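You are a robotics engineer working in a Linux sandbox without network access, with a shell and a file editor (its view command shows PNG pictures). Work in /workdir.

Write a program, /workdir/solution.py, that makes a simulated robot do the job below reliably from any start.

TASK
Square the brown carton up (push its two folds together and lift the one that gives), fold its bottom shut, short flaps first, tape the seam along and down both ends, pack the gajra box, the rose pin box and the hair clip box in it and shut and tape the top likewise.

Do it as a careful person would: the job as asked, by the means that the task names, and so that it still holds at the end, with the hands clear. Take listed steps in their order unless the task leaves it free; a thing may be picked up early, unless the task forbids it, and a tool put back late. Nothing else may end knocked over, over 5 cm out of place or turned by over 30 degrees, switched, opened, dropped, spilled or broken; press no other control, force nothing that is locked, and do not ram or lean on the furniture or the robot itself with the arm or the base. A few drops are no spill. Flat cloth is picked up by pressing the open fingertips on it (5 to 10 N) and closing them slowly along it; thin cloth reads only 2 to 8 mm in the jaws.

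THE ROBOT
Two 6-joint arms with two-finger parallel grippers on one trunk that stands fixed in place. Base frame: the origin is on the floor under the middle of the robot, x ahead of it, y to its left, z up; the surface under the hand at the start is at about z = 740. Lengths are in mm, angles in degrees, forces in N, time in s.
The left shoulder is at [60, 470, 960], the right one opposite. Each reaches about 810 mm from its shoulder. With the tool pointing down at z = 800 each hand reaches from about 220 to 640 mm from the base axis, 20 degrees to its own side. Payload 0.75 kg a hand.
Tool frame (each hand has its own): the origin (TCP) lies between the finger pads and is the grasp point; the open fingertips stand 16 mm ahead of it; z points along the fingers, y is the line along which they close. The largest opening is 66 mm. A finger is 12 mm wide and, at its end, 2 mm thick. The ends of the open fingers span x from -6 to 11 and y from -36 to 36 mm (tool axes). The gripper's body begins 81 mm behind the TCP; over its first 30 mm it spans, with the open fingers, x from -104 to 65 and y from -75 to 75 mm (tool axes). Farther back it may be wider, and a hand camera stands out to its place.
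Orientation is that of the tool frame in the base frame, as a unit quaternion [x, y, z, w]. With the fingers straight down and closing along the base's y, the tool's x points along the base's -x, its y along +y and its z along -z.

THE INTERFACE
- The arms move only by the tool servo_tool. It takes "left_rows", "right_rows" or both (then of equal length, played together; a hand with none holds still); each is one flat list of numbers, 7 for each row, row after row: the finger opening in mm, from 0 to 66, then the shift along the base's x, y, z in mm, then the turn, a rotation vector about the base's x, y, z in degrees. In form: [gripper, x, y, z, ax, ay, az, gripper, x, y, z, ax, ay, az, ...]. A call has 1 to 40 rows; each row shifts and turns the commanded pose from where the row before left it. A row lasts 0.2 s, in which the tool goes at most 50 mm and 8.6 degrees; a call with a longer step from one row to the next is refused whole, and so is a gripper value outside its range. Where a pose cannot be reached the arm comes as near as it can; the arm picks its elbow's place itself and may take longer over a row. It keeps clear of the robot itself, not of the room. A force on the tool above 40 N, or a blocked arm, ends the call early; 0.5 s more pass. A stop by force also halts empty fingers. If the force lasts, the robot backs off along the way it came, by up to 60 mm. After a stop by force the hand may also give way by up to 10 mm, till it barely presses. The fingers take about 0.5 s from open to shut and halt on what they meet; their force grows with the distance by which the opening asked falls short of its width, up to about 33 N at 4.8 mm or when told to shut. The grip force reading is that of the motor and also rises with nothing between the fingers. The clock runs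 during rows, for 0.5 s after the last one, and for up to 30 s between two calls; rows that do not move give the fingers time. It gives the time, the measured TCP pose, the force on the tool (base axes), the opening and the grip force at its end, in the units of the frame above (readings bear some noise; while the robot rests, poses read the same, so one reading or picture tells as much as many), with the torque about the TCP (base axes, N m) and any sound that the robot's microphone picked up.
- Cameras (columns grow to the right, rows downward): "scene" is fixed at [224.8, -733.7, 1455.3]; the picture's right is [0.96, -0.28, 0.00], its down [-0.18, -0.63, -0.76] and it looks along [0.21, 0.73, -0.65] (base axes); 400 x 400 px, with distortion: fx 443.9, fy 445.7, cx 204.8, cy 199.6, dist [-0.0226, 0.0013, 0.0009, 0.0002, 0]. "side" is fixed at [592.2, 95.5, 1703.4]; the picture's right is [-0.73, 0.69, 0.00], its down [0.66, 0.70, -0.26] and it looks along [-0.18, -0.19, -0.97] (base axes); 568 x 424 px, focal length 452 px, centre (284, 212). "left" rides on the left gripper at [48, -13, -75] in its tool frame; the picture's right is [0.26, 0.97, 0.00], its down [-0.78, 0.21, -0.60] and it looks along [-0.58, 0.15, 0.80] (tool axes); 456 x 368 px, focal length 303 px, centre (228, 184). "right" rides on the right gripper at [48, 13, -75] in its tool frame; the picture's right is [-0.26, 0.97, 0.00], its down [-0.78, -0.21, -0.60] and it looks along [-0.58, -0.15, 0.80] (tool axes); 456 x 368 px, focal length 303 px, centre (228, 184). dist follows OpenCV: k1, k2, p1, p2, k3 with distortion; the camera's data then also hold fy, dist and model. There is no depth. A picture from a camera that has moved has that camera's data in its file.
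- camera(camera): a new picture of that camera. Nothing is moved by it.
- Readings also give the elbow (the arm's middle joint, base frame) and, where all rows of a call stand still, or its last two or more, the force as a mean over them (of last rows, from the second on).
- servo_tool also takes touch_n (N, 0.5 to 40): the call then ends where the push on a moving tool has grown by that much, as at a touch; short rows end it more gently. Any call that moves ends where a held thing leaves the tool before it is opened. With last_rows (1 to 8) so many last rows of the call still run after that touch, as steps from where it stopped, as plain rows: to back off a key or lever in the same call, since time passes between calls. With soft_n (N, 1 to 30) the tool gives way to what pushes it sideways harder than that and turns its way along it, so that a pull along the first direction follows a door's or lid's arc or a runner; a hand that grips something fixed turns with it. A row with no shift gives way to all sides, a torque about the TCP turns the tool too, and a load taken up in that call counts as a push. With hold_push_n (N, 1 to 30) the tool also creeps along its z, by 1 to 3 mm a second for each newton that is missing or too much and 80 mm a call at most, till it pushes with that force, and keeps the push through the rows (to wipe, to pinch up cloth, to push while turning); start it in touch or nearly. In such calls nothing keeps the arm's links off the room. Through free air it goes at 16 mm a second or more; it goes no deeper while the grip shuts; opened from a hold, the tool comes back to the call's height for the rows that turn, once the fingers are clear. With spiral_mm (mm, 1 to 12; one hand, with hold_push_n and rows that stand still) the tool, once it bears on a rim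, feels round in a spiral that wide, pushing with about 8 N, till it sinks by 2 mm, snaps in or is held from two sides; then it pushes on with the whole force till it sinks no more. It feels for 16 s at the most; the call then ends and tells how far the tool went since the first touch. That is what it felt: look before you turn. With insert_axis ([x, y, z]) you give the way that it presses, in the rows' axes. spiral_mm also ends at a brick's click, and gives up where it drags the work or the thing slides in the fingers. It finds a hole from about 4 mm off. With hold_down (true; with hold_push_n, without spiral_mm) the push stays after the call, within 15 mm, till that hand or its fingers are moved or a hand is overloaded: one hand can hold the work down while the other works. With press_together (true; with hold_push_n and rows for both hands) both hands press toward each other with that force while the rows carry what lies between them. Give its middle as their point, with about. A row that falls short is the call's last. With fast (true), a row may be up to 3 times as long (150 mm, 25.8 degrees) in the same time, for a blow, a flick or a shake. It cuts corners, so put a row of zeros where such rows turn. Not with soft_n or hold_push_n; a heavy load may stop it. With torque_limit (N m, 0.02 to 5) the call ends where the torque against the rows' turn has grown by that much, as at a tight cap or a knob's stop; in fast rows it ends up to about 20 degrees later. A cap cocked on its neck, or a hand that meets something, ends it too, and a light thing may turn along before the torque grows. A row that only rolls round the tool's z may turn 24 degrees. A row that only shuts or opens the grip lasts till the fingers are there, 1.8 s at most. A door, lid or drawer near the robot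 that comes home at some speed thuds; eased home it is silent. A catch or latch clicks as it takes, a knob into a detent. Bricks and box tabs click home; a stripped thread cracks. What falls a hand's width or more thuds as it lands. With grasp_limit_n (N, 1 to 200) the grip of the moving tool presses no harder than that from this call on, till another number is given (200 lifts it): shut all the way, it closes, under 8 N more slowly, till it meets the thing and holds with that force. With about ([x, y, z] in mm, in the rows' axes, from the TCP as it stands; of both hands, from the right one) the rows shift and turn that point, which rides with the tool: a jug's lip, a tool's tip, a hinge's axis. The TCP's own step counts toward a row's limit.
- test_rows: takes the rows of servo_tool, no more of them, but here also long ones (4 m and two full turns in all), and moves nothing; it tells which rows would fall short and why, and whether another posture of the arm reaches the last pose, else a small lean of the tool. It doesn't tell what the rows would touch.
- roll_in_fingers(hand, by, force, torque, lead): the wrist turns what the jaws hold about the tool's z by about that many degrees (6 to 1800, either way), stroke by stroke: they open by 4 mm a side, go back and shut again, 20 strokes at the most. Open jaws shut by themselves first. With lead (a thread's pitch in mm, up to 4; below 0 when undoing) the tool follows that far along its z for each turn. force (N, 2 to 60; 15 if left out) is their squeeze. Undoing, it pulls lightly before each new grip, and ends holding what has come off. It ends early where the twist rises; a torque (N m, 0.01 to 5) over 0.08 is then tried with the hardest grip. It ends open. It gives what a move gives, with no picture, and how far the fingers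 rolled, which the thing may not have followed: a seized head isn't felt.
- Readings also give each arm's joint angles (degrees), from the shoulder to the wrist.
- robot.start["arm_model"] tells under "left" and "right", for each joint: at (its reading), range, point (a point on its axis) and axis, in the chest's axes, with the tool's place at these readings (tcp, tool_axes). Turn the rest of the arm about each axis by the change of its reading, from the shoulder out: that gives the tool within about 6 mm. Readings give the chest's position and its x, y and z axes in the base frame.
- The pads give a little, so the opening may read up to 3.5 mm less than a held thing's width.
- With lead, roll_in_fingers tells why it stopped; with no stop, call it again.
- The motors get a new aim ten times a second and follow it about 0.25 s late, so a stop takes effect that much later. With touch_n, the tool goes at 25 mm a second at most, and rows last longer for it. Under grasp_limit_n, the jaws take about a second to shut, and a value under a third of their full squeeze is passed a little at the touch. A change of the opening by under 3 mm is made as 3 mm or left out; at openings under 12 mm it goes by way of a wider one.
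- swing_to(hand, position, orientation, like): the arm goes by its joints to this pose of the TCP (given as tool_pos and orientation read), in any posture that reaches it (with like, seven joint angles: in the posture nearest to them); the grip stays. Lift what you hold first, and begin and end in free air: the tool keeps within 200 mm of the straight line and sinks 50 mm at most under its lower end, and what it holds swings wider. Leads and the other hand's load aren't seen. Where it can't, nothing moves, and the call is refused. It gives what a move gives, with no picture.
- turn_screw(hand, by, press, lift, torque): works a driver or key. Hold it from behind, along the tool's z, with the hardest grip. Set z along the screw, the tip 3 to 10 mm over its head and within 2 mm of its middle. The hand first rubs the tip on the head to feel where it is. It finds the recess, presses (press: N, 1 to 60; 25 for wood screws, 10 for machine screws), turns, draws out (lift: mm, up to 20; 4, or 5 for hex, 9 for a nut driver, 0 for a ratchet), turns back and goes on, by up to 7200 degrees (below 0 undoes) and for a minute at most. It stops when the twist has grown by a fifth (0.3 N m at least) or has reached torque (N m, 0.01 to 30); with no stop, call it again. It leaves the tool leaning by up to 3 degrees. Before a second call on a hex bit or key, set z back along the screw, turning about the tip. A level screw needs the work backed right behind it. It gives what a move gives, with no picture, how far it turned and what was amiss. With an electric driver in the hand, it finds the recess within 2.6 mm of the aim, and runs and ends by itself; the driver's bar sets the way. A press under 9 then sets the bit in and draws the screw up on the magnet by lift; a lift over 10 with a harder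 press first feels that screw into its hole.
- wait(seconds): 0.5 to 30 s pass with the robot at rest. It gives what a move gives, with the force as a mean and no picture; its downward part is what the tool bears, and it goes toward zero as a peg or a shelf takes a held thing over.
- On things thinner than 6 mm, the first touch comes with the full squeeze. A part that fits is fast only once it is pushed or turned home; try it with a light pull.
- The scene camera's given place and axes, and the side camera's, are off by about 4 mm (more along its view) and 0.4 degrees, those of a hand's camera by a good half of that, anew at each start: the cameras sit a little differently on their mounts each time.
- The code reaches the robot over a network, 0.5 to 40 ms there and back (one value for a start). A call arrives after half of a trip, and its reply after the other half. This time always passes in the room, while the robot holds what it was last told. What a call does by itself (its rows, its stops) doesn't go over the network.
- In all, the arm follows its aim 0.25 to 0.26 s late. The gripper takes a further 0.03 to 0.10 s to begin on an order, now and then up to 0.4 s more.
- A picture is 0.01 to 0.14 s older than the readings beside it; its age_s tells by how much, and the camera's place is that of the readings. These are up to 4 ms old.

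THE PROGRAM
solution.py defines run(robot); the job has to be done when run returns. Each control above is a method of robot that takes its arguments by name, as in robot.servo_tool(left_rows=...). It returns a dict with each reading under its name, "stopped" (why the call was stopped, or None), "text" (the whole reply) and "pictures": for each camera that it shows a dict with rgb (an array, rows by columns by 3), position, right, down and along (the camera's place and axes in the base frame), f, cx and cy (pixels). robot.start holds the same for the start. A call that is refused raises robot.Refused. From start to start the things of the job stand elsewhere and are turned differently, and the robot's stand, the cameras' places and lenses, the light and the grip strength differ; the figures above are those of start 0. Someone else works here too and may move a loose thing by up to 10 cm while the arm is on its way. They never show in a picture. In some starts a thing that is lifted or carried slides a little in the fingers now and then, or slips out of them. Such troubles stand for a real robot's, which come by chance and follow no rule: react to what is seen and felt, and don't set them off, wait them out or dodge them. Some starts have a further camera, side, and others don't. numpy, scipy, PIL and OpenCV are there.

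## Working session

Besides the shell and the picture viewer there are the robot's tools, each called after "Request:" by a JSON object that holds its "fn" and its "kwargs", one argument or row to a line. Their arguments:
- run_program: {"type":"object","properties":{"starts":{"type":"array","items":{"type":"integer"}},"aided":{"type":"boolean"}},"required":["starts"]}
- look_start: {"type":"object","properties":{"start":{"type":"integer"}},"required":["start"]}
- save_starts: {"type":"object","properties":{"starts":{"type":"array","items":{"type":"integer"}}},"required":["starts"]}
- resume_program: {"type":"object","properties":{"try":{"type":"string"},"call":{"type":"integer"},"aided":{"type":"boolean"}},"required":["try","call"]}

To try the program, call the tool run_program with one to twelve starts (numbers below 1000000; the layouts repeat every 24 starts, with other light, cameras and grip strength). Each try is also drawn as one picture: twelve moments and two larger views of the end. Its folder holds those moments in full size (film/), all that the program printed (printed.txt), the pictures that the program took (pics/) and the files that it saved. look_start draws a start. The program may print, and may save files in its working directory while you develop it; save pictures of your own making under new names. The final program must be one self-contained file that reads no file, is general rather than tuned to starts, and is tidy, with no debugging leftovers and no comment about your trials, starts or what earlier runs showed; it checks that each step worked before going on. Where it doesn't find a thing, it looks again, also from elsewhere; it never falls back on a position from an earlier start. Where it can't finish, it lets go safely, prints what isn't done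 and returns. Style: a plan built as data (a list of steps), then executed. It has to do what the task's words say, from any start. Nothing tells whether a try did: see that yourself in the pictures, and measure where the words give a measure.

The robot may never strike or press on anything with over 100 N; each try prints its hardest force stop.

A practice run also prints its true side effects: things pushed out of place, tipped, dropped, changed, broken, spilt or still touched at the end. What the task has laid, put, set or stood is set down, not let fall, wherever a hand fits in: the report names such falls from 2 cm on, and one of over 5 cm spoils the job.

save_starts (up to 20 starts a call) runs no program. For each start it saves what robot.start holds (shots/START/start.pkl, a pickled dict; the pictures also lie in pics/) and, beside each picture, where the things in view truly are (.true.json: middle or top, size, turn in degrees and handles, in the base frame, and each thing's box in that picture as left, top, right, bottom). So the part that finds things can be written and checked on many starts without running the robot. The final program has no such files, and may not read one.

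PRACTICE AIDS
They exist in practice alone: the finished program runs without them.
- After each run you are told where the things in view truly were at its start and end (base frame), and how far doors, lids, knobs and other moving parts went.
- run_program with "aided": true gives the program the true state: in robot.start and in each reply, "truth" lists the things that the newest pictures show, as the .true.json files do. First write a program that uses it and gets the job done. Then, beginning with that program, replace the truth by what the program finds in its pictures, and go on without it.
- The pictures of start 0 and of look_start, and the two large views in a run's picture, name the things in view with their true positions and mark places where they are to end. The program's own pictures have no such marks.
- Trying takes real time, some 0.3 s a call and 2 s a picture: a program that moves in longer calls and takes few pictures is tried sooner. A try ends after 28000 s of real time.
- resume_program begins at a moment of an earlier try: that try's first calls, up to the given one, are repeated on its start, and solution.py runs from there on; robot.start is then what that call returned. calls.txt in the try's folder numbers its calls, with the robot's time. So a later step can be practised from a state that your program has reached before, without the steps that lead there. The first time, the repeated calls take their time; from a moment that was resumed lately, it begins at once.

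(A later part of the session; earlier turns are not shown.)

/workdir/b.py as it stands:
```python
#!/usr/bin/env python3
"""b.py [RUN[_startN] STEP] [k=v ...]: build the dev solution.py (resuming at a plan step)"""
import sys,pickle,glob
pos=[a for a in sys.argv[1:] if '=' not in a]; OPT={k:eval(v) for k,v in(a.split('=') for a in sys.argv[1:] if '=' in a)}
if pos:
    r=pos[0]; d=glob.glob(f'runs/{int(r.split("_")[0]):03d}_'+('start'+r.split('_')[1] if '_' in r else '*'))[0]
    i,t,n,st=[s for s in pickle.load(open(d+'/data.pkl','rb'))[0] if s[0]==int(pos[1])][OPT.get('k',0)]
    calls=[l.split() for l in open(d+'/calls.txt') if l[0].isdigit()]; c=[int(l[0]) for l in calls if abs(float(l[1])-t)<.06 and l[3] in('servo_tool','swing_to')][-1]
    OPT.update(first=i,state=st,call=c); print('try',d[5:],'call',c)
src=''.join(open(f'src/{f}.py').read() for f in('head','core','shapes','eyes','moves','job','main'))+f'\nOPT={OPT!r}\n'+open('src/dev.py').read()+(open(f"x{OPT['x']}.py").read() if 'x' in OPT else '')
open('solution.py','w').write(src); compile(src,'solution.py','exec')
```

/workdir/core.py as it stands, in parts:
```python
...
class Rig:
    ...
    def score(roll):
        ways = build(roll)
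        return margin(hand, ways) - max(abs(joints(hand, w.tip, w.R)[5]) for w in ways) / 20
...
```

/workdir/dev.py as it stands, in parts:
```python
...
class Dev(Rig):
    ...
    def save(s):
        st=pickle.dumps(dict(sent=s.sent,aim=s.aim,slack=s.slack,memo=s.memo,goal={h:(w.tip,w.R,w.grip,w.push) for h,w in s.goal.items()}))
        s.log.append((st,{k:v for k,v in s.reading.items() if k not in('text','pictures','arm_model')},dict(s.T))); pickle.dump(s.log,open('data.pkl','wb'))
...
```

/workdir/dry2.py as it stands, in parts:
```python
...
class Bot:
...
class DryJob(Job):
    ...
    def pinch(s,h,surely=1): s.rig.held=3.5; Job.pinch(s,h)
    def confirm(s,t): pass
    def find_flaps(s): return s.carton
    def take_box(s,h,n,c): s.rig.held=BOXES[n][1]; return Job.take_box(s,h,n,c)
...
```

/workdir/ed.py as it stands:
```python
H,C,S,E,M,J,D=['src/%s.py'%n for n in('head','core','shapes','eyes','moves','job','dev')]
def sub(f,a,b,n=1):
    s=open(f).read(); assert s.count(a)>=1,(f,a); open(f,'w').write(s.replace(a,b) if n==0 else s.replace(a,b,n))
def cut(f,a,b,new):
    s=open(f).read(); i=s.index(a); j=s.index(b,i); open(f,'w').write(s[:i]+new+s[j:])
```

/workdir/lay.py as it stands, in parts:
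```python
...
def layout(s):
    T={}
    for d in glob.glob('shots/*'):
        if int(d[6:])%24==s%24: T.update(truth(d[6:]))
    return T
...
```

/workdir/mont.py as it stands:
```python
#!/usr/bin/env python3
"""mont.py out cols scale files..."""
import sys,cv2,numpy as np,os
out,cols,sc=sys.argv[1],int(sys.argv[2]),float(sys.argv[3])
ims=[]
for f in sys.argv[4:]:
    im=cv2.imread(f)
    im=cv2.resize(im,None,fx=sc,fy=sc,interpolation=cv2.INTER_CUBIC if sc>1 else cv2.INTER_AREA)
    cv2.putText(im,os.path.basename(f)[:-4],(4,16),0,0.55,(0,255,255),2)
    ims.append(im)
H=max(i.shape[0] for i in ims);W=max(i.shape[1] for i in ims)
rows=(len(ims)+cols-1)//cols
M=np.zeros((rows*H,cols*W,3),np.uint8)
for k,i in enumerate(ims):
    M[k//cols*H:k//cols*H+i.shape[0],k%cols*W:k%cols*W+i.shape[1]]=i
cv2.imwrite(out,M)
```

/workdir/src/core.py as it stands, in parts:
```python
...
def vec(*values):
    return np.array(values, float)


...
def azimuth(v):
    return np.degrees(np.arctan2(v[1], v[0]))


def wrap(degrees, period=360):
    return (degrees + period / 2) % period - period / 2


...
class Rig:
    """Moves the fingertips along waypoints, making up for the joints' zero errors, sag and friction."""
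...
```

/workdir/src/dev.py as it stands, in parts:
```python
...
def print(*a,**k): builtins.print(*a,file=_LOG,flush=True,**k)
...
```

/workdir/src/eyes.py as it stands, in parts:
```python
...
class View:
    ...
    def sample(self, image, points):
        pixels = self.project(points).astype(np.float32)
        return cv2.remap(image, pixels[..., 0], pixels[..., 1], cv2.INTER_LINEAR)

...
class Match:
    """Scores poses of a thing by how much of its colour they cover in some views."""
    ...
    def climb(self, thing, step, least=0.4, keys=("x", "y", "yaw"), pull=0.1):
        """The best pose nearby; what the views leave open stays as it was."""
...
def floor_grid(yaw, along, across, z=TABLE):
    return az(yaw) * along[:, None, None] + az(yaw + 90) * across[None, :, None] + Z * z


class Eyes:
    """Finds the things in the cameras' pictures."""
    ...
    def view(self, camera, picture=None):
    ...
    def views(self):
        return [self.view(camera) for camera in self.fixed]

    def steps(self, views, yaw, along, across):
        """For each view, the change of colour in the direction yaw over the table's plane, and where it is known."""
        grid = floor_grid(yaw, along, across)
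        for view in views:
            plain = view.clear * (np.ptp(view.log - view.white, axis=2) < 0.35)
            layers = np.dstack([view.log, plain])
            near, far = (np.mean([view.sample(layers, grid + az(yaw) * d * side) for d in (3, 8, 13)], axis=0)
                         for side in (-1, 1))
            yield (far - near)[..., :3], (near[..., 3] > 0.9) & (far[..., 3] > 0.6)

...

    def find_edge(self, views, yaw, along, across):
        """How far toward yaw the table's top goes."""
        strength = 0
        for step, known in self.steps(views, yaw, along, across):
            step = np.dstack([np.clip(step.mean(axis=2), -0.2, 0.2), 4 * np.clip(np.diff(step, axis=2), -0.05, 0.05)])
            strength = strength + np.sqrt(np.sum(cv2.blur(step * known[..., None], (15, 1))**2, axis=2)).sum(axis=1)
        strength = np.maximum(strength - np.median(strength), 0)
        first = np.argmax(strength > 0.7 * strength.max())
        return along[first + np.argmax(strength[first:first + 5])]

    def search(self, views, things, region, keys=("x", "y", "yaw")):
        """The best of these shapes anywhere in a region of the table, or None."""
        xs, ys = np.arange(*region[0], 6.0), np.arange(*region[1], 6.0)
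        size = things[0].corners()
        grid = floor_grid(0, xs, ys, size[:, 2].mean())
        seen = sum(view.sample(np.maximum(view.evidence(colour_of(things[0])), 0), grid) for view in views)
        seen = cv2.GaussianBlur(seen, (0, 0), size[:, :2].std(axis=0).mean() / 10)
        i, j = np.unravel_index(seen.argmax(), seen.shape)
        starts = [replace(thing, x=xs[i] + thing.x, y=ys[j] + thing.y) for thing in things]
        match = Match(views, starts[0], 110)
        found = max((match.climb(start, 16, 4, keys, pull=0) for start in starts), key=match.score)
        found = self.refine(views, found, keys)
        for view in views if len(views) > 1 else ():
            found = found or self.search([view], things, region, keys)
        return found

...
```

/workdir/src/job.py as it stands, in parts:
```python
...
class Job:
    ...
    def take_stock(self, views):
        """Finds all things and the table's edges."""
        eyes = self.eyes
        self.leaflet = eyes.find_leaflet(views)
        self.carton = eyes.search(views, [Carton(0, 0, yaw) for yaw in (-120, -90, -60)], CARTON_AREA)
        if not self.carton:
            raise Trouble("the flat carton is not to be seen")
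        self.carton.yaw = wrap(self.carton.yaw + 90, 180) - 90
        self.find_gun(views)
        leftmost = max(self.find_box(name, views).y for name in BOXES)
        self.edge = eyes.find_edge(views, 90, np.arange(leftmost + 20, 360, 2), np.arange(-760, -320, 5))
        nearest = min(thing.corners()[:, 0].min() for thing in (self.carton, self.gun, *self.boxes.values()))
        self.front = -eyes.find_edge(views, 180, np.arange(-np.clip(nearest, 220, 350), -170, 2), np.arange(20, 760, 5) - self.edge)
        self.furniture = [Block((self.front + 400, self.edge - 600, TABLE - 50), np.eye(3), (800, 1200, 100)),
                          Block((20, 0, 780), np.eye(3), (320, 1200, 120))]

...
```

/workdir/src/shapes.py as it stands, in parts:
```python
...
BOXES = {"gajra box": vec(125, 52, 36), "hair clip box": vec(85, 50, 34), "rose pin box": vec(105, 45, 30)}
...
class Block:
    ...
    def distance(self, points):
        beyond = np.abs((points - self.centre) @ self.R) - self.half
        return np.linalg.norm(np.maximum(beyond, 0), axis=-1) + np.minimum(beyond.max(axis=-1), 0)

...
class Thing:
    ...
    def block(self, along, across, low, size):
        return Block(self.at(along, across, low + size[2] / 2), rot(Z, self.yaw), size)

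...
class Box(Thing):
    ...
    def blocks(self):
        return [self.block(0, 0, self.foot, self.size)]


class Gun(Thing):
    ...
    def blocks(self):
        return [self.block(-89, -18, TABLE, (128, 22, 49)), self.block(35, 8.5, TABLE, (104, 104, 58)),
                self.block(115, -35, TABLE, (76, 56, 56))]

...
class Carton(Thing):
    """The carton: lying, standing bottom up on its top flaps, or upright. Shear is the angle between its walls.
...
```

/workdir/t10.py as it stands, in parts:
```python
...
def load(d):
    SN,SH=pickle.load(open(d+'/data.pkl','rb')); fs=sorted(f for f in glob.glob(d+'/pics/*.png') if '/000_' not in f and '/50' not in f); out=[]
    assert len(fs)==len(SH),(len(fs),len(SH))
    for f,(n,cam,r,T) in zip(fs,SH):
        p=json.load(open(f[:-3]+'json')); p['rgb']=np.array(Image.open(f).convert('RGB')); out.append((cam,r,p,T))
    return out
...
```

```bash
cd /workdir && grep -n table runs/099_start14/log.txt | cut -c1-200; ls runs/099_start14/pics | head -12 | tr '\n' ' '; cat t10.py | cut -c1-250; python3 mont.py /tmp/a.png 2 1.5 $(ls runs/099_start14/pics/*_side.png | sed -n 2p) $(ls runs/099_start14/pics/*_scene.png | sed -n 2p)
```

```text
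3:  table 266,226 leaflet 537,-99 carton 396,-194,-90 sh2 T 396,-199,-90 sh2 [0. 0. 0. 0. 0. 0.] [0. 0. 0. 0. 0. 0.]
5:  table 266,221 leaflet 534,-105 carton 394,-200,-91 sh2 T 396,-199,-90 sh2 [ 0.4 -0.4  0.1  0.2 -0.2 -1.5] [-0.2  0.3 -0.1 -1.2  1.8  2.8]
7:== 3 clear_table  [105|38] T 396,-199,-90 sh2
9:!! TROUBLE ['clear_table:1239']
13:== 3 clear_table  [387|170] T 396,-199,-90 sh2
19:== 3 clear_table  [510|236] T 396,-199,-90 sh2
20:!! TROUBLE ['clear_table:1239']
24:== 3 clear_table  [756|363] T 396,-199,-90 sh2
25:!! TROUBLE ['clear_table:1239']
29:== 3 clear_table  [999|490] T 396,-199,-90 sh2
30:!! TROUBLE ['clear_table:1239']
000_left.json 000_left.png 000_right.json 000_right.png 000_scene.json 000_scene.png 000_side.json 000_side.png 004_side.json 004_side.png 005_scene.json 005_scene.png import numpy as np,pickle,sys,glob,lay,json,time
from PIL import Image
from scipy.optimize import least_squares
np.set_printoptions(precision=1,suppress=True,linewidth=200)
exec(''.join(open(f'src/{f}.py').read() for f in('head','core','shapes','eyes','moves','job')))
class Bot:
    def __init__(s,st): s.start=st
def load(d):
    SN,SH=pickle.load(open(d+'/data.pkl','rb')); fs=sorted(f for f in glob.glob(d+'/pics/*.png') if '/000_' not in f and '/50' not in f); out=[]
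    assert len(fs)==len(SH),(len(fs),len(SH))
    for f,(n,cam,r,T) in zip(fs,SH):
        p=json.load(open(f[:-3]+'json')); p['rgb']=np.array(Image.open(f).convert('RGB')); out.append((cam,r,p,T))
    return out
def moved(view,hand,q,d):
    (a,A),(b,B)=chain(hand,q)[:2],chain(hand,q+d)[:2]
    return lambda P:(P-b)@B@A.T+a
def rim(view,thing,back,reach):
    corners=thing.faces().reshape(-1,3); px=view.project(back(corners))
    if ((back(corners)-view.origin)@view.axes[2]).min()<30: return []
    hull=cv2.convexHull(px.astype(np.float32),returnPoints=False)[:,0]; ev=view.evidence(colour_of(thing)); out=[]
    steps=np.arange(-reach-4,reach+4.1,.5)
    for i,j in zip(hull,np.roll(hull,-1)):
        L=np.linalg.norm(px[j]-px[i])
        if L<12: continue
        n=unit(px[j]-px[i])[::-1]*(1,-1); k=int(min(L/10,12)); P=corners[i]+(corners[j]-corners[i])*((np.arange(k)+.5)/k)[:,None]
        line=(view.project(back(P))[:,None]+steps[:,None]*n).astype(np.float32)
        v=cv2.remap(ev,line[...,0],line[...,1],cv2.INTER_LINEAR); step=cv2.filter2D(v,-1,np.r_[np.ones(8),0,-np.ones(8)][None]/16)[:,8:-8]
        for p,l,s in zip(P,line,step):
            if s.max()>.7: out.append((p,n,l[8+s.argmax()]))
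    return out
def run(d):
    n=int(d.split('start')[1]); st=pickle.load(open(f'shots/{n}/start.pkl','rb')); rig=Rig(Bot(st)); eyes=Eyes(rig); T=lay.layout(n)
    things=[Box(*T[b]['centre'][:2],T[b]['yaw'],b,BOXES[b]) for b in BOXES]
    t=T['brown carton left wall']; u=np.cross(Z,-vec(*t['axis'])); c=vec(*t['pivot'])-u*30; things.append(Carton(c[0],c[1],wrap(azimuth(u)+90,180)-90))
    looks=[]
    for cam,r,p,_ in [(h,st,st['pictures'][h],0) for h in HANDS]+load(d):
        if cam in HANDS:
            rig.reading=r; looks.append((cam,joints(cam,*rig.pose(cam),rig.angles(cam)),eyes.view(cam,p)))
    return looks,things
SD=vec(.6,.6,.6,2,2,3)
def fit(looks,things,x=None,sd=SD):
    x=np.zeros(12+3*len(things)) if x is None else x; sig=np.r_[sd,sd,np.tile((1,1,.4),len(things))]
    def D(x,h): return x[:6] if h=='left' else x[6:12]
    def place(x,i,P): th=things[i]; a,b,c=x[12+3*i:15+3*i]; return (P-th.at())@rot(Z,c).T+th.at()+vec(a,b,0)
    for reach in(45,15,6):
        obs=[]
        for k,(h,q,v) in enumerate(looks):
            back=moved(v,h,q,D(x,h))
            for i,th in enumerate(things):
                o=rim(v,th,lambda P:back(place(x,i,P)),reach)
                if o: obs.append((k,i,*map(np.array,zip(*o))))
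        def res(x,split=False):
            backs=[moved(v,h,q,D(x,h)) for h,q,v in looks]
            r=[((looks[k][2].project(backs[k](place(x,i,P)))-u)*n).sum(1) for k,i,P,n,u in obs]
            return r if split else np.concatenate(r+[x/sig*3])
        x=least_squares(res,x,loss='soft_l1',f_scale=reach/3,max_nfev=10).x
    r=res(x,True)
    return x,[np.concatenate([a for a,o in zip(r,obs) if o[0]==k]+[[]]) for k in range(len(looks))]
if __name__=='__main__':
  for d in sys.argv[1:]:
    looks,things=run(d); t0=time.time(); x,r=fit(looks,things); print(d,'%.1fs'%(time.time()-t0),x[:6],x[6:12],x[12:])
    for (h,q,v),e in zip(looks,r):
        o=6*(h=='right'); y,e1=fit([(h,q+x[o:o+6],v)],things) if 0 else (0,0)
        a=chain(h,q)[0]; b=chain(h,q+x[o:o+6])[0]
        print('  ',h[0],q.round(),len(e),'med %.1f rms %.1f mean %.1f'%(np.median(abs(e)),np.sqrt((e**2).mean()),e.mean()),'tip',b-a)
```

View /tmp/a.png

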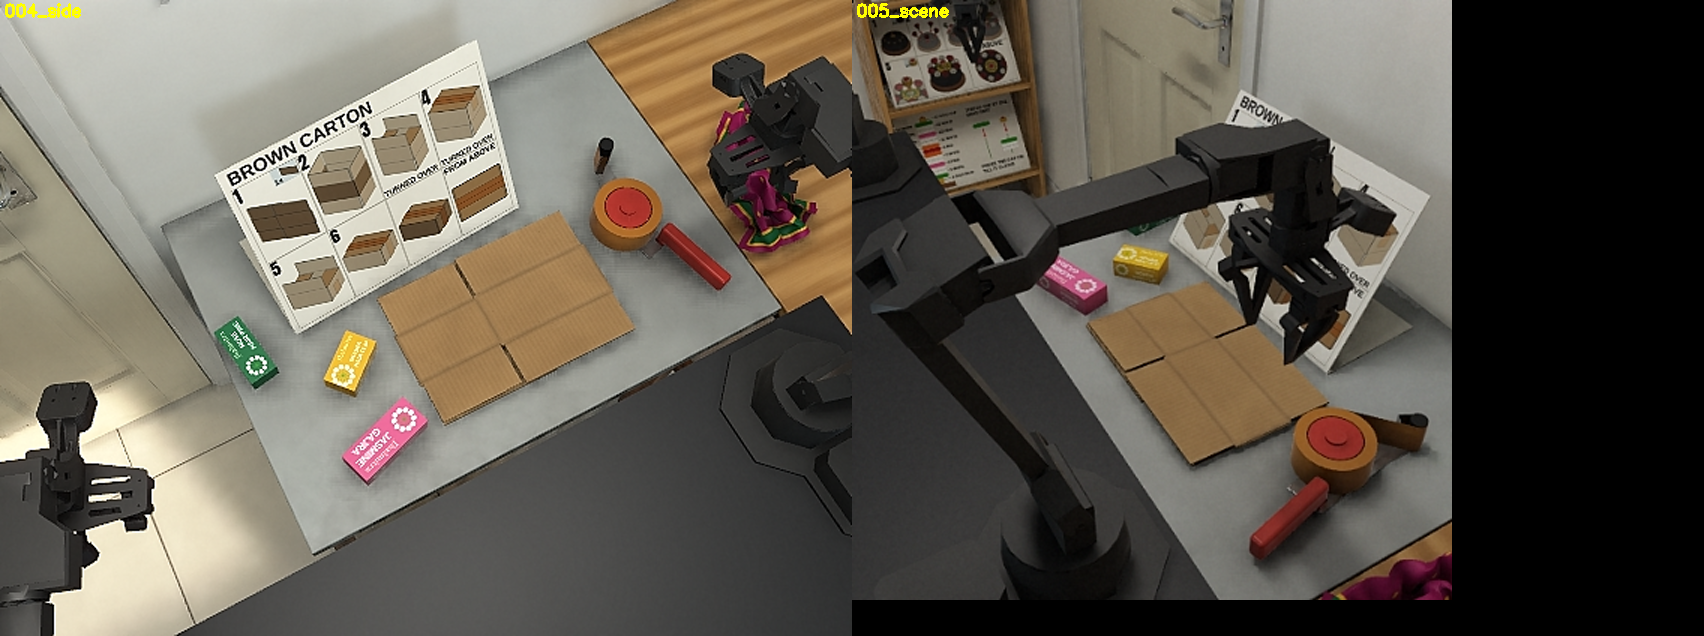

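```bash
cd /workdir && cat > t12.py <<'EOF'
from t10 import *
TAB=eval(re.search(r'TAB=(\{.*\})',open('dry2.py').read())[1])
def prof(eyes,views,yaw,along,across):
    strength=0; cover=0
    for step, known in eyes.steps(views, yaw, along, across):
        step = np.dstack([np.clip(step.mean(axis=2), -0.2, 0.2), 4 * np.clip(np.diff(step, axis=2), -0.05, 0.05)])
        strength = strength + np.sqrt(np.sum(cv2.blur(step * known[..., None], (15, 1))**2, axis=2)).sum(axis=1); cover=cover+known.sum(1)
    strength = np.maximum(strength - np.median(strength), 0)
    first = np.argmax(strength > 0.7 * strength.max())
    return along[first + np.argmax(strength[first:first + 5])],strength.max(),along[cover>30].max()
def test(tag,n,eyes,views):
    f,e=TAB[n%24][:2]
    a,s,l=prof(eyes,views,180,np.arange(-350,-170,2),np.arange(20,760,5)-e); b,t,m=prof(eyes,views,90,np.arange(e-60,360,2),np.arange(-760,-320,5))
    return f'{tag}:{f} {-a-f:+d}/{s:.0f}/{-l} {b-e:+d}/{t:.0f}'
out=[]
for d in sorted(glob.glob('shots/*'),key=lambda d:int(d[6:])):
    n=int(d[6:]); st=pickle.load(open(d+'/start.pkl','rb')); eyes=Eyes(Rig(Bot(st))); vs=[eyes.view(c,st['pictures'][c]) for c in eyes.fixed]
    out.append(test(n,n,eyes,vs)+' |'+test('',n,eyes,vs[1:])[4:])
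for d in glob.glob('runs/099_*'):
    n=int(d.split('start')[1]); st=pickle.load(open(f'shots/{n}/start.pkl','rb')); eyes=Eyes(Rig(Bot(st))); SH=pickle.load(open(d+'/data.pkl','rb'))[1]
    fs=sorted(f for f in glob.glob(d+'/pics/*.png') if '/000_' not in f)[:2]; vs=[]
    for f,(_,cam,r,T) in zip(fs,SH):
        p=json.load(open(f[:-3]+'json')); p['rgb']=np.array(Image.open(f).convert('RGB')); eyes.rig.reading=r; vs.append(eyes.view(cam,p))
    out.append(test(f'r{n}',n,eyes,vs))
print('; '.join(out))
EOF
python3 t12.py
```

```text
Traceback (most recent call last):
  File "/workdir/t12.py", line 18, in <module>
    out.append(test(n,n,eyes,vs)+' |'+test('',n,eyes,vs[1:])[4:])
                                      ~~~~^^^^^^^^^^^^^^^^^^
  File "/workdir/t12.py", line 13, in test
    a,s,l=prof(eyes,views,180,np.arange(-350,-170,2),np.arange(20,760,5)-e); b,t,m=prof(eyes,views,90,np.arange(e-60,360,2),np.arange(-760,-320,5))
                                                                                   ~~~~^^^^^^^^^^^^^^^^^^^^^^^^^^^^^^^^^^^^^^^^^^^^^^^^^^^^^^^^^^^^
  File "/workdir/t12.py", line 10, in prof
    return along[first + np.argmax(strength[first:first + 5])],strength.max(),along[cover>30].max()
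                                                                              ~~~~~~~~~~~~~~~~~~~^^
ValueError: zero-size array to reduction operation maximum which has no identity
```

```bash
cd /workdir && sed -i 's/along\[cover>30\].max()/along[cover>30].max(initial=-999)/' t12.py && python3 t12.py
```

```text
0:208 +0/34/174 +0/33 | +0/35/174 +0/14; 1:250 -2/67/202 +0/11 | +4/36/238 +4/8; 2:255 +1/18/172 +4/39 | +1/16/200 +8/26; 3:208 +2/38/182 +0/10 | +8/8/218 -12/2; 4:208 +2/30/194 +0/13 | +2/21/194 -10/4; 5:255 +5/41/180 +0/39 | +5/26/190 +4/22; 6:252 +0/42/172 +0/17 | +2/27/172 +0/14; 7:255 +3/85/184 -16/8 | +1/45/216 -16/9; 8:208 -4/17/172 +4/37 | +58/13/212 +4/12; 9:250 -2/44/178 +2/30 | -6/37/178 -2/8; 10:254 +8/58/172 +4/16 | +6/17/172 +6/7; 11:255 -3/56/172 +0/26 | -5/29/172 -2/10; 12:255 +3/40/190 +4/45 | +3/10/256 +4/24; 13:250 +4/44/184 -8/13 | +2/24/192 -8/14; 14:206 +0/41/196 +2/6 | +60/9/214 -60/6; 15:254 +10/59/172 +0/28 | +10/41/196 -2/10; 16:208 +8/43/194 -4/7 | +10/30/214 -4/7; 17:303 +3/42/172 -2/22 | -1/19/216 +0/2; 18:250 -2/48/172 -2/2 | +0/22/172 -38/2; 19:253 +5/26/202 +0/9 | +5/5/252 -56/1; 20:255 -3/49/176 +2/31 | -1/25/176 +4/15; 21:250 +0/37/186 +0/17 | +12/27/240 -2/15; 22:206 +4/64/172 +6/15 | +2/35/172 +6/13; 23:255 +3/44/172 -2/14 | -5/36/172 -10/10; 24:208 +2/63/172 -4/30 | +2/30/172 -4/22; 25:250 +6/38/176 -4/10 | +8/28/182 -4/3; 26:255 -1/38/172 +0/22 | +1/21/172 -2/20; 27:208 +2/59/178 +2/14 | +2/32/178 -10/4; 28:208 +98/16/172 -2/7 | +104/12/248 -60/2; 29:255 -5/52/176 +0/12 | -5/34/176 +4/5; 30:252 +0/36/172 +2/37 | +6/30/172 +4/26; 31:255 -1/49/176 +6/8 | -1/34/190 +8/3; 32:208 +48/22/172 -2/21 | +48/23/232 -2/7; 33:250 +4/51/172 +2/29 | -2/19/172 +2/20; 34:254 -78/32/172 +0/30 | +2/22/172 -6/10; 35:255 +7/39/180 +0/5 | +7/19/200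 -14/2; 36:255 -3/54/172 -2/33 | -3/24/178 -2/15; 37:250 -4/45/194 -14/6 | +2/7/264 -12/9; 38:206 +60/27/172 -4/21 | +20/29/224 -4/13; 39:254 -2/49/180 +2/31 | -6/39/180 +6/15; 40:208 -2/51/182 +2/3 | +18/9/182 +2/3; 41:303 -3/56/172 -2/50 | -3/38/212 -4/26; 42:250 +0/32/172 +0/13 | +0/14/172 +16/10; 43:253 -3/25/182 +0/9 | +1/8/248 +22/6; 1044:255 -1/19/174 +0/16 | +53/14/238 +0/12; 2045:255 -5/56/174 +0/25 | -5/42/200 -4/17; 3046:206 -4/59/172 -6/25 | -4/39/188 +0/2; 4047:254 +2/56/172 +0/15 | +2/44/230 -6/4; 51048:208 -4/54/186 +4/6 | -4/16/186 +4/6; 61049:303 -1/45/186 +4/44 | -3/35/212 +4/19; 71050:254 -2/45/178 -4/26 | -10/19/188 -4/9; 81051:208 -4/31/172 +0/12 | -4/9/192 -8/1; 110053:250 +0/64/178 +0/12 | +0/38/234 -60/0; 120054:252 +0/54/172 +40/2 | -4/25/172 +16/1; 130055:255 +5/72/176 +2/36 | +7/42/176 +0/22; 140056:208 +34/30/182 +4/6 | +34/29/238 +10/4; 150057:250 +6/55/174 -4/17 | +0/37/174 -14/9; 160058:255 -1/68/198 -4/12 | -3/36/204 -4/12; 170059:253 +1/42/194 +0/11 | +5/18/206 +0/7; 180060:255 +1/51/172 -14/14 | +3/29/172 -16/13; 190061:255 +3/71/198 +6/9 | -1/45/226 +0/7; 200062:206 +0/23/172 +0/17 | +0/13/182 -10/3; 210063:254 +2/65/186 -4/12 | +8/43/190 -2/7; 910052:255 +1/55/172 -2/13 | +5/30/172 -2/12; r6:252 -2/32/178 +2/35; r10:254 +8/62/172 +4/43; r0:208 -2/44/172 +0/41; r9:250 +6/44/178 +2/23; r11:255 -3/64/172 +2/29; r7:255 +3/86/184 -12/24; r14:206 +62/40/196 +2/15; r4:208 +2/67/172 -2/35
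```

```bash
cd /workdir && cat > e38.py <<'EOF'
from ed import *
sub(E,'''            layers = np.dstack([view.log, plain])
''','''            layers = np.dstack([view.log, plain, cv2.erode(view.clear, np.ones((5, 5)))])
''')
sub(E,"(near[..., 3] > 0.9) & (far[..., 3] > 0.6)","(near[..., 3] > 0.9) & (far[..., 3] > 0.6) & (far[..., 4] > 0.9)")
EOF
python3 e38.py; sed -i "s/^print('; '.join(out))/print('; '.join(o for o in out if max(abs(int(v)) for v in re.findall(r' ([+-]\\\\d+)\/',o))>13)); print(sorted(int(re.search(r'\/(\\\\d+)',o)[1]) for o in out)[:14])/" t12.py; python3 t12.py
```

```text
3:208 +0/38/190 +0/10 | +90/7/228 -6/1; 7:255 +3/85/192 -16/8 | +1/45/230 -16/9; 8:208 -4/17/172 +4/33 | +58/12/220 -4/8; 14:206 +2/39/206 +0/5 | +60/7/224 -56/4; 16:208 +18/21/202 -4/5 | +18/21/224 -4/5; 17:303 +3/41/172 -4/21 | -1/19/224 -32/1; 18:250 +0/51/176 -38/1 | +0/22/176 -40/2; 19:253 +5/26/214 +0/9 | +5/6/252 -56/1; 28:208 +98/14/172 -4/6 | +104/12/256 -52/1; 32:208 +48/21/172 -4/17 | +48/22/242 -2/6; 35:255 +7/42/190 +0/5 | +7/18/206 -18/2; 38:206 +60/20/172 -4/21 | +62/20/234 -4/13; 40:208 -2/50/190 +54/3 | +18/7/190 -60/2; 42:250 +0/28/180 +0/12 | +0/18/180 +18/10; 43:253 -1/26/190 +0/9 | +1/9/250 +20/4; 1044:255 +53/17/184 +0/12 | +53/15/244 -4/9; 110053:250 +0/64/186 -2/11 | +0/37/242 -60/0; 120054:252 +0/56/176 +40/2 | -2/25/176 -18/1; 140056:208 +46/19/192 +4/5 | +46/16/250 +10/3; 150057:250 +6/62/182 -6/18 | +0/38/182 -14/10; 180060:255 +1/55/178 -14/14 | +3/22/178 -16/12; r14:206 +62/39/206 +2/15
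[14, 17, 17, 17, 19, 20, 21, 21, 21, 24, 26, 26, 28, 28]
```

```bash
cd /workdir && cat > t13.py <<'EOF'
from t10 import *
TAB=eval(re.search(r'TAB=(\{.*\})',open('dry2.py').read())[1])
rows=[]
def add(n,eyes,vs):
    f,e=TAB[n%24][:2]; along,across=np.arange(-350,-170,2),np.arange(20,760,2)-e; g=floor_grid(180,along,across); row=[]
    for v,(step,known) in zip(vs,eyes.steps(vs,180,along,across)):
        im=v.sample(v.lens['rgb'],g).copy(); im[~known]=im[~known]*[1,.8,1]; row.append(im)
    rows.append(np.pad(np.hstack(row),((0,4),(0,0),(0,0))))
for n in(28,32,38,1044,140056):
    st=pickle.load(open(f'shots/{n}/start.pkl','rb')); eyes=Eyes(Rig(Bot(st))); add(n,eyes,[eyes.view(c,st['pictures'][c]) for c in eyes.fixed])
d='runs/099_start14'; n=14; st=pickle.load(open(f'shots/{n}/start.pkl','rb')); eyes=Eyes(Rig(Bot(st))); SH=pickle.load(open(d+'/data.pkl','rb'))[1]
fs=sorted(f for f in glob.glob(d+'/pics/*.png') if '/000_' not in f)[:2]; vs=[]
for f,(_,cam,r,T) in zip(fs,SH):
    p=json.load(open(f[:-3]+'json')); p['rgb']=np.array(Image.open(f).convert('RGB')); eyes.rig.reading=r; vs.append(eyes.view(cam,p))
add(n,eyes,vs)
Image.fromarray(np.vstack(rows)).save('/tmp/a.png')
EOF
python3 t13.py
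```

```text
(no output)
```

View /tmp/a.png

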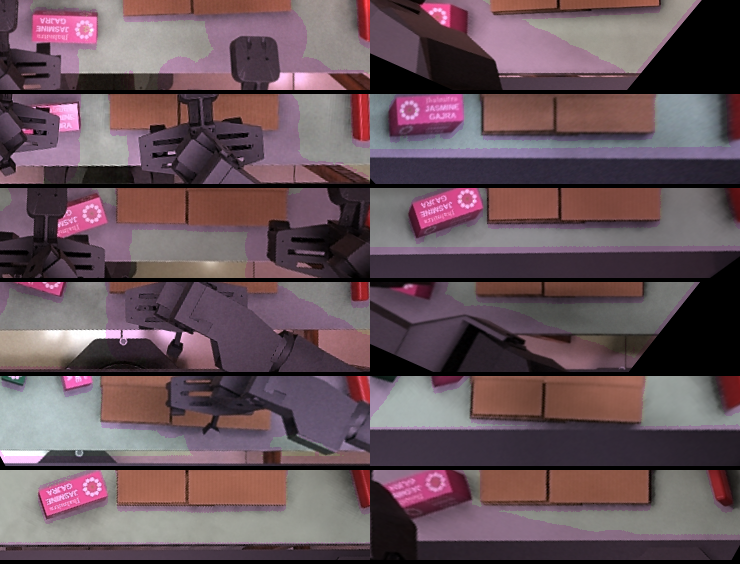

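```bash
cd /workdir && cat > e39.py <<'EOF'
from ed import *
sub(E,"[view.log, plain, cv2.erode(view.clear, np.ones((5, 5)))]","[view.log, plain]")
sub(E," & (far[..., 4] > 0.9)","")
cut(E,"    def find_edge(","    def search(",'''    def find_edge(self, views, yaw, along, across, things):
        """How far toward yaw the table's top goes, or how far it can be seen."""
        grid, strength, seen = floor_grid(yaw, along, across), 0, 0
        bare = np.all([block.distance(grid) > 22 for thing in things for block in thing.blocks()], axis=0)
        for step, known in self.steps(views, yaw, along, across):
            step = np.dstack([np.clip(step.mean(axis=2), -0.2, 0.2), 4 * np.clip(np.diff(step, axis=2), -0.05, 0.05)])
            strength = strength + np.linalg.norm(cv2.blur(step * (known & bare)[..., None], (15, 1)), axis=2).sum(axis=1)
            seen = seen + known.mean(axis=1)
        strength = np.maximum(strength - np.median(strength), 0)
        strength[np.flatnonzero(seen >= 0.2 * seen.max())[-1]] += 8 * (yaw == 180)
        first = np.argmax(strength > 0.7 * strength.max())
        return along[first + np.argmax(strength[first:first + 5])]

''')
cut(J,"        self.edge = eyes.find_edge","        self.furniture = [",'''        things = (self.carton, self.gun, *self.boxes.values())
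        self.edge = eyes.find_edge(views, 90, np.arange(leftmost + 20, 360, 2), np.arange(-760, -320, 5), things[:1])
        self.front = -eyes.find_edge(views, 180, np.arange(-350, -196, 2), np.arange(20, 760, 5) - self.edge, things)
''')
# flap check
cut(J,"    def find_flaps(","    def confirm(",'''    def find_flaps(self):
        """Sees how far the long flaps are folded in. Unless the pictures clearly say otherwise, they are as thought."""
        match, keys = Match(self.eyes.views(), self.carton, 110), ("x", "y", "yaw", "left", "right")
        guesses = [replace(self.carton, left=left, right=right) for left, right in product((0, 45, 90), repeat=2)]
        other = match.climb(max((match.climb(guess, 8, 2) for guess in guesses), key=match.score), 8, keys=keys)
        same = match.climb(self.carton, 8)
        self.carton = other if match.score(other) > match.score(same) + 3000 else same
        return self.carton

''')
EOF
python3 e39.py; cat > t12.py <<'EOF'
from t10 import *
TAB=eval(re.search(r'TAB=(\{.*\})',open('dry2.py').read())[1])
def test(tag,n,eyes,views):
    f,e=TAB[n%24][:2]; T=lay.layout(n%24); th=[Box(*T[b]['centre'][:2],T[b]['yaw'],b,BOXES[b]) for b in BOXES]
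    t=T['brown carton left wall']; u=np.cross(Z,-vec(*t['axis'])); c=vec(*t['pivot'])-u*30; th.insert(0,Carton(c[0],c[1],wrap(azimuth(u)+90,180)-90))
    a=eyes.find_edge(views,180,np.arange(-350,-196,2),np.arange(20,760,5)-e,th); b=eyes.find_edge(views,90,np.arange(e-60,360,2),np.arange(-760,-320,5),th[:1])
    return f'{tag}:{f} {-a-f:+d}/ {b-e:+d}/'
out=[]
for d in sorted(glob.glob('shots/*'),key=lambda d:int(d[6:])):
    n=int(d[6:]); st=pickle.load(open(d+'/start.pkl','rb')); eyes=Eyes(Rig(Bot(st))); vs=[eyes.view(c,st['pictures'][c]) for c in eyes.fixed]
    out.append(test(n,n,eyes,vs)+' |'+test('',n,eyes,vs[1:])[4:])
for d in glob.glob('runs/099_*'):
    n=int(d.split('start')[1]); st=pickle.load(open(f'shots/{n}/start.pkl','rb')); eyes=Eyes(Rig(Bot(st))); SH=pickle.load(open(d+'/data.pkl','rb'))[1]
    fs=sorted(f for f in glob.glob(d+'/pics/*.png') if '/000_' not in f)[:2]; vs=[]
    for f,(_,cam,r,T) in zip(fs,SH):
        p=json.load(open(f[:-3]+'json')); p['rgb']=np.array(Image.open(f).convert('RGB')); eyes.rig.reading=r; vs.append(eyes.view(cam,p))
    out.append(test(f'r{n}',n,eyes,vs))
print('; '.join(o for o in out if max(abs(int(v)) for v in re.findall(r' ([+-]\d+)/',o))>13))
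EOF
python3 t12.py; ./b.py cap=4
```

```text
7:255 +1/ -16/ | +3/ -16/; 14:206 +0/ +2/ | +14/ -60/; 18:250 +0/ -2/ | +0/ -38/; 19:253 +5/ +0/ | -55/ -56/; 25:250 -52/ -4/ | +8/ -4/; 28:208 +4/ -2/ | +12/ -60/; 32:208 +44/ -2/ | +44/ -2/; 35:255 +7/ +0/ | +7/ -14/; 37:250 -4/ -14/ | -14/ -12/; 38:206 +20/ -4/ | +18/ -4/; 42:250 +0/ +0/ | +0/ +16/; 43:253 -3/ +0/ | -5/ +22/; 110053:250 +0/ +0/ | +0/ -60/; 120054:252 +2/ +40/ | -2/ +16/; 140056:208 -10/ +4/ | +40/ +10/; 150057:250 +6/ -4/ | +0/ -14/; 180060:255 +1/ -14/ | +3/ -16/
```

```bash
cd /workdir && cat > e40.py <<'EOF'
from ed import *
sub(E,'''        strength[np.flatnonzero(seen >= 0.2 * seen.max())[-1]] += 8 * (yaw == 180)
''','''        if strength.max() < faint:
            return along[seen >= 0.2 * seen.max()][-1]
''')
sub(E,"def find_edge(self, views, yaw, along, across, things):","def find_edge(self, views, yaw, along, across, things, faint=0):")
sub(E,'''"""How far toward yaw the table's top goes, or how far it can be seen."""''','''"""How far toward yaw the table's top goes or, with only faint edges in sight, how far it can be seen."""''')
sub(J,"np.arange(20, 760, 5) - self.edge, things)","np.arange(20, 760, 5) - self.edge, things, 5)")
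sub(J,"np.arange(-350, -196, 2)","np.arange(-350, -198, 2)")
EOF
python3 e40.py; sed -i 's/-e,th)/-e,th,5)/' t12.py; python3 t12.py | tr ';' '\n' | grep -E "^ ?[0-9r]+:[0-9]+ [+-][0-9][0-9]" ; ./b.py cap=4
```

```text
 32:208 +44/ -2/ | +44/ -2/
 38:206 +20/ -4/ | +20/ -4/
```

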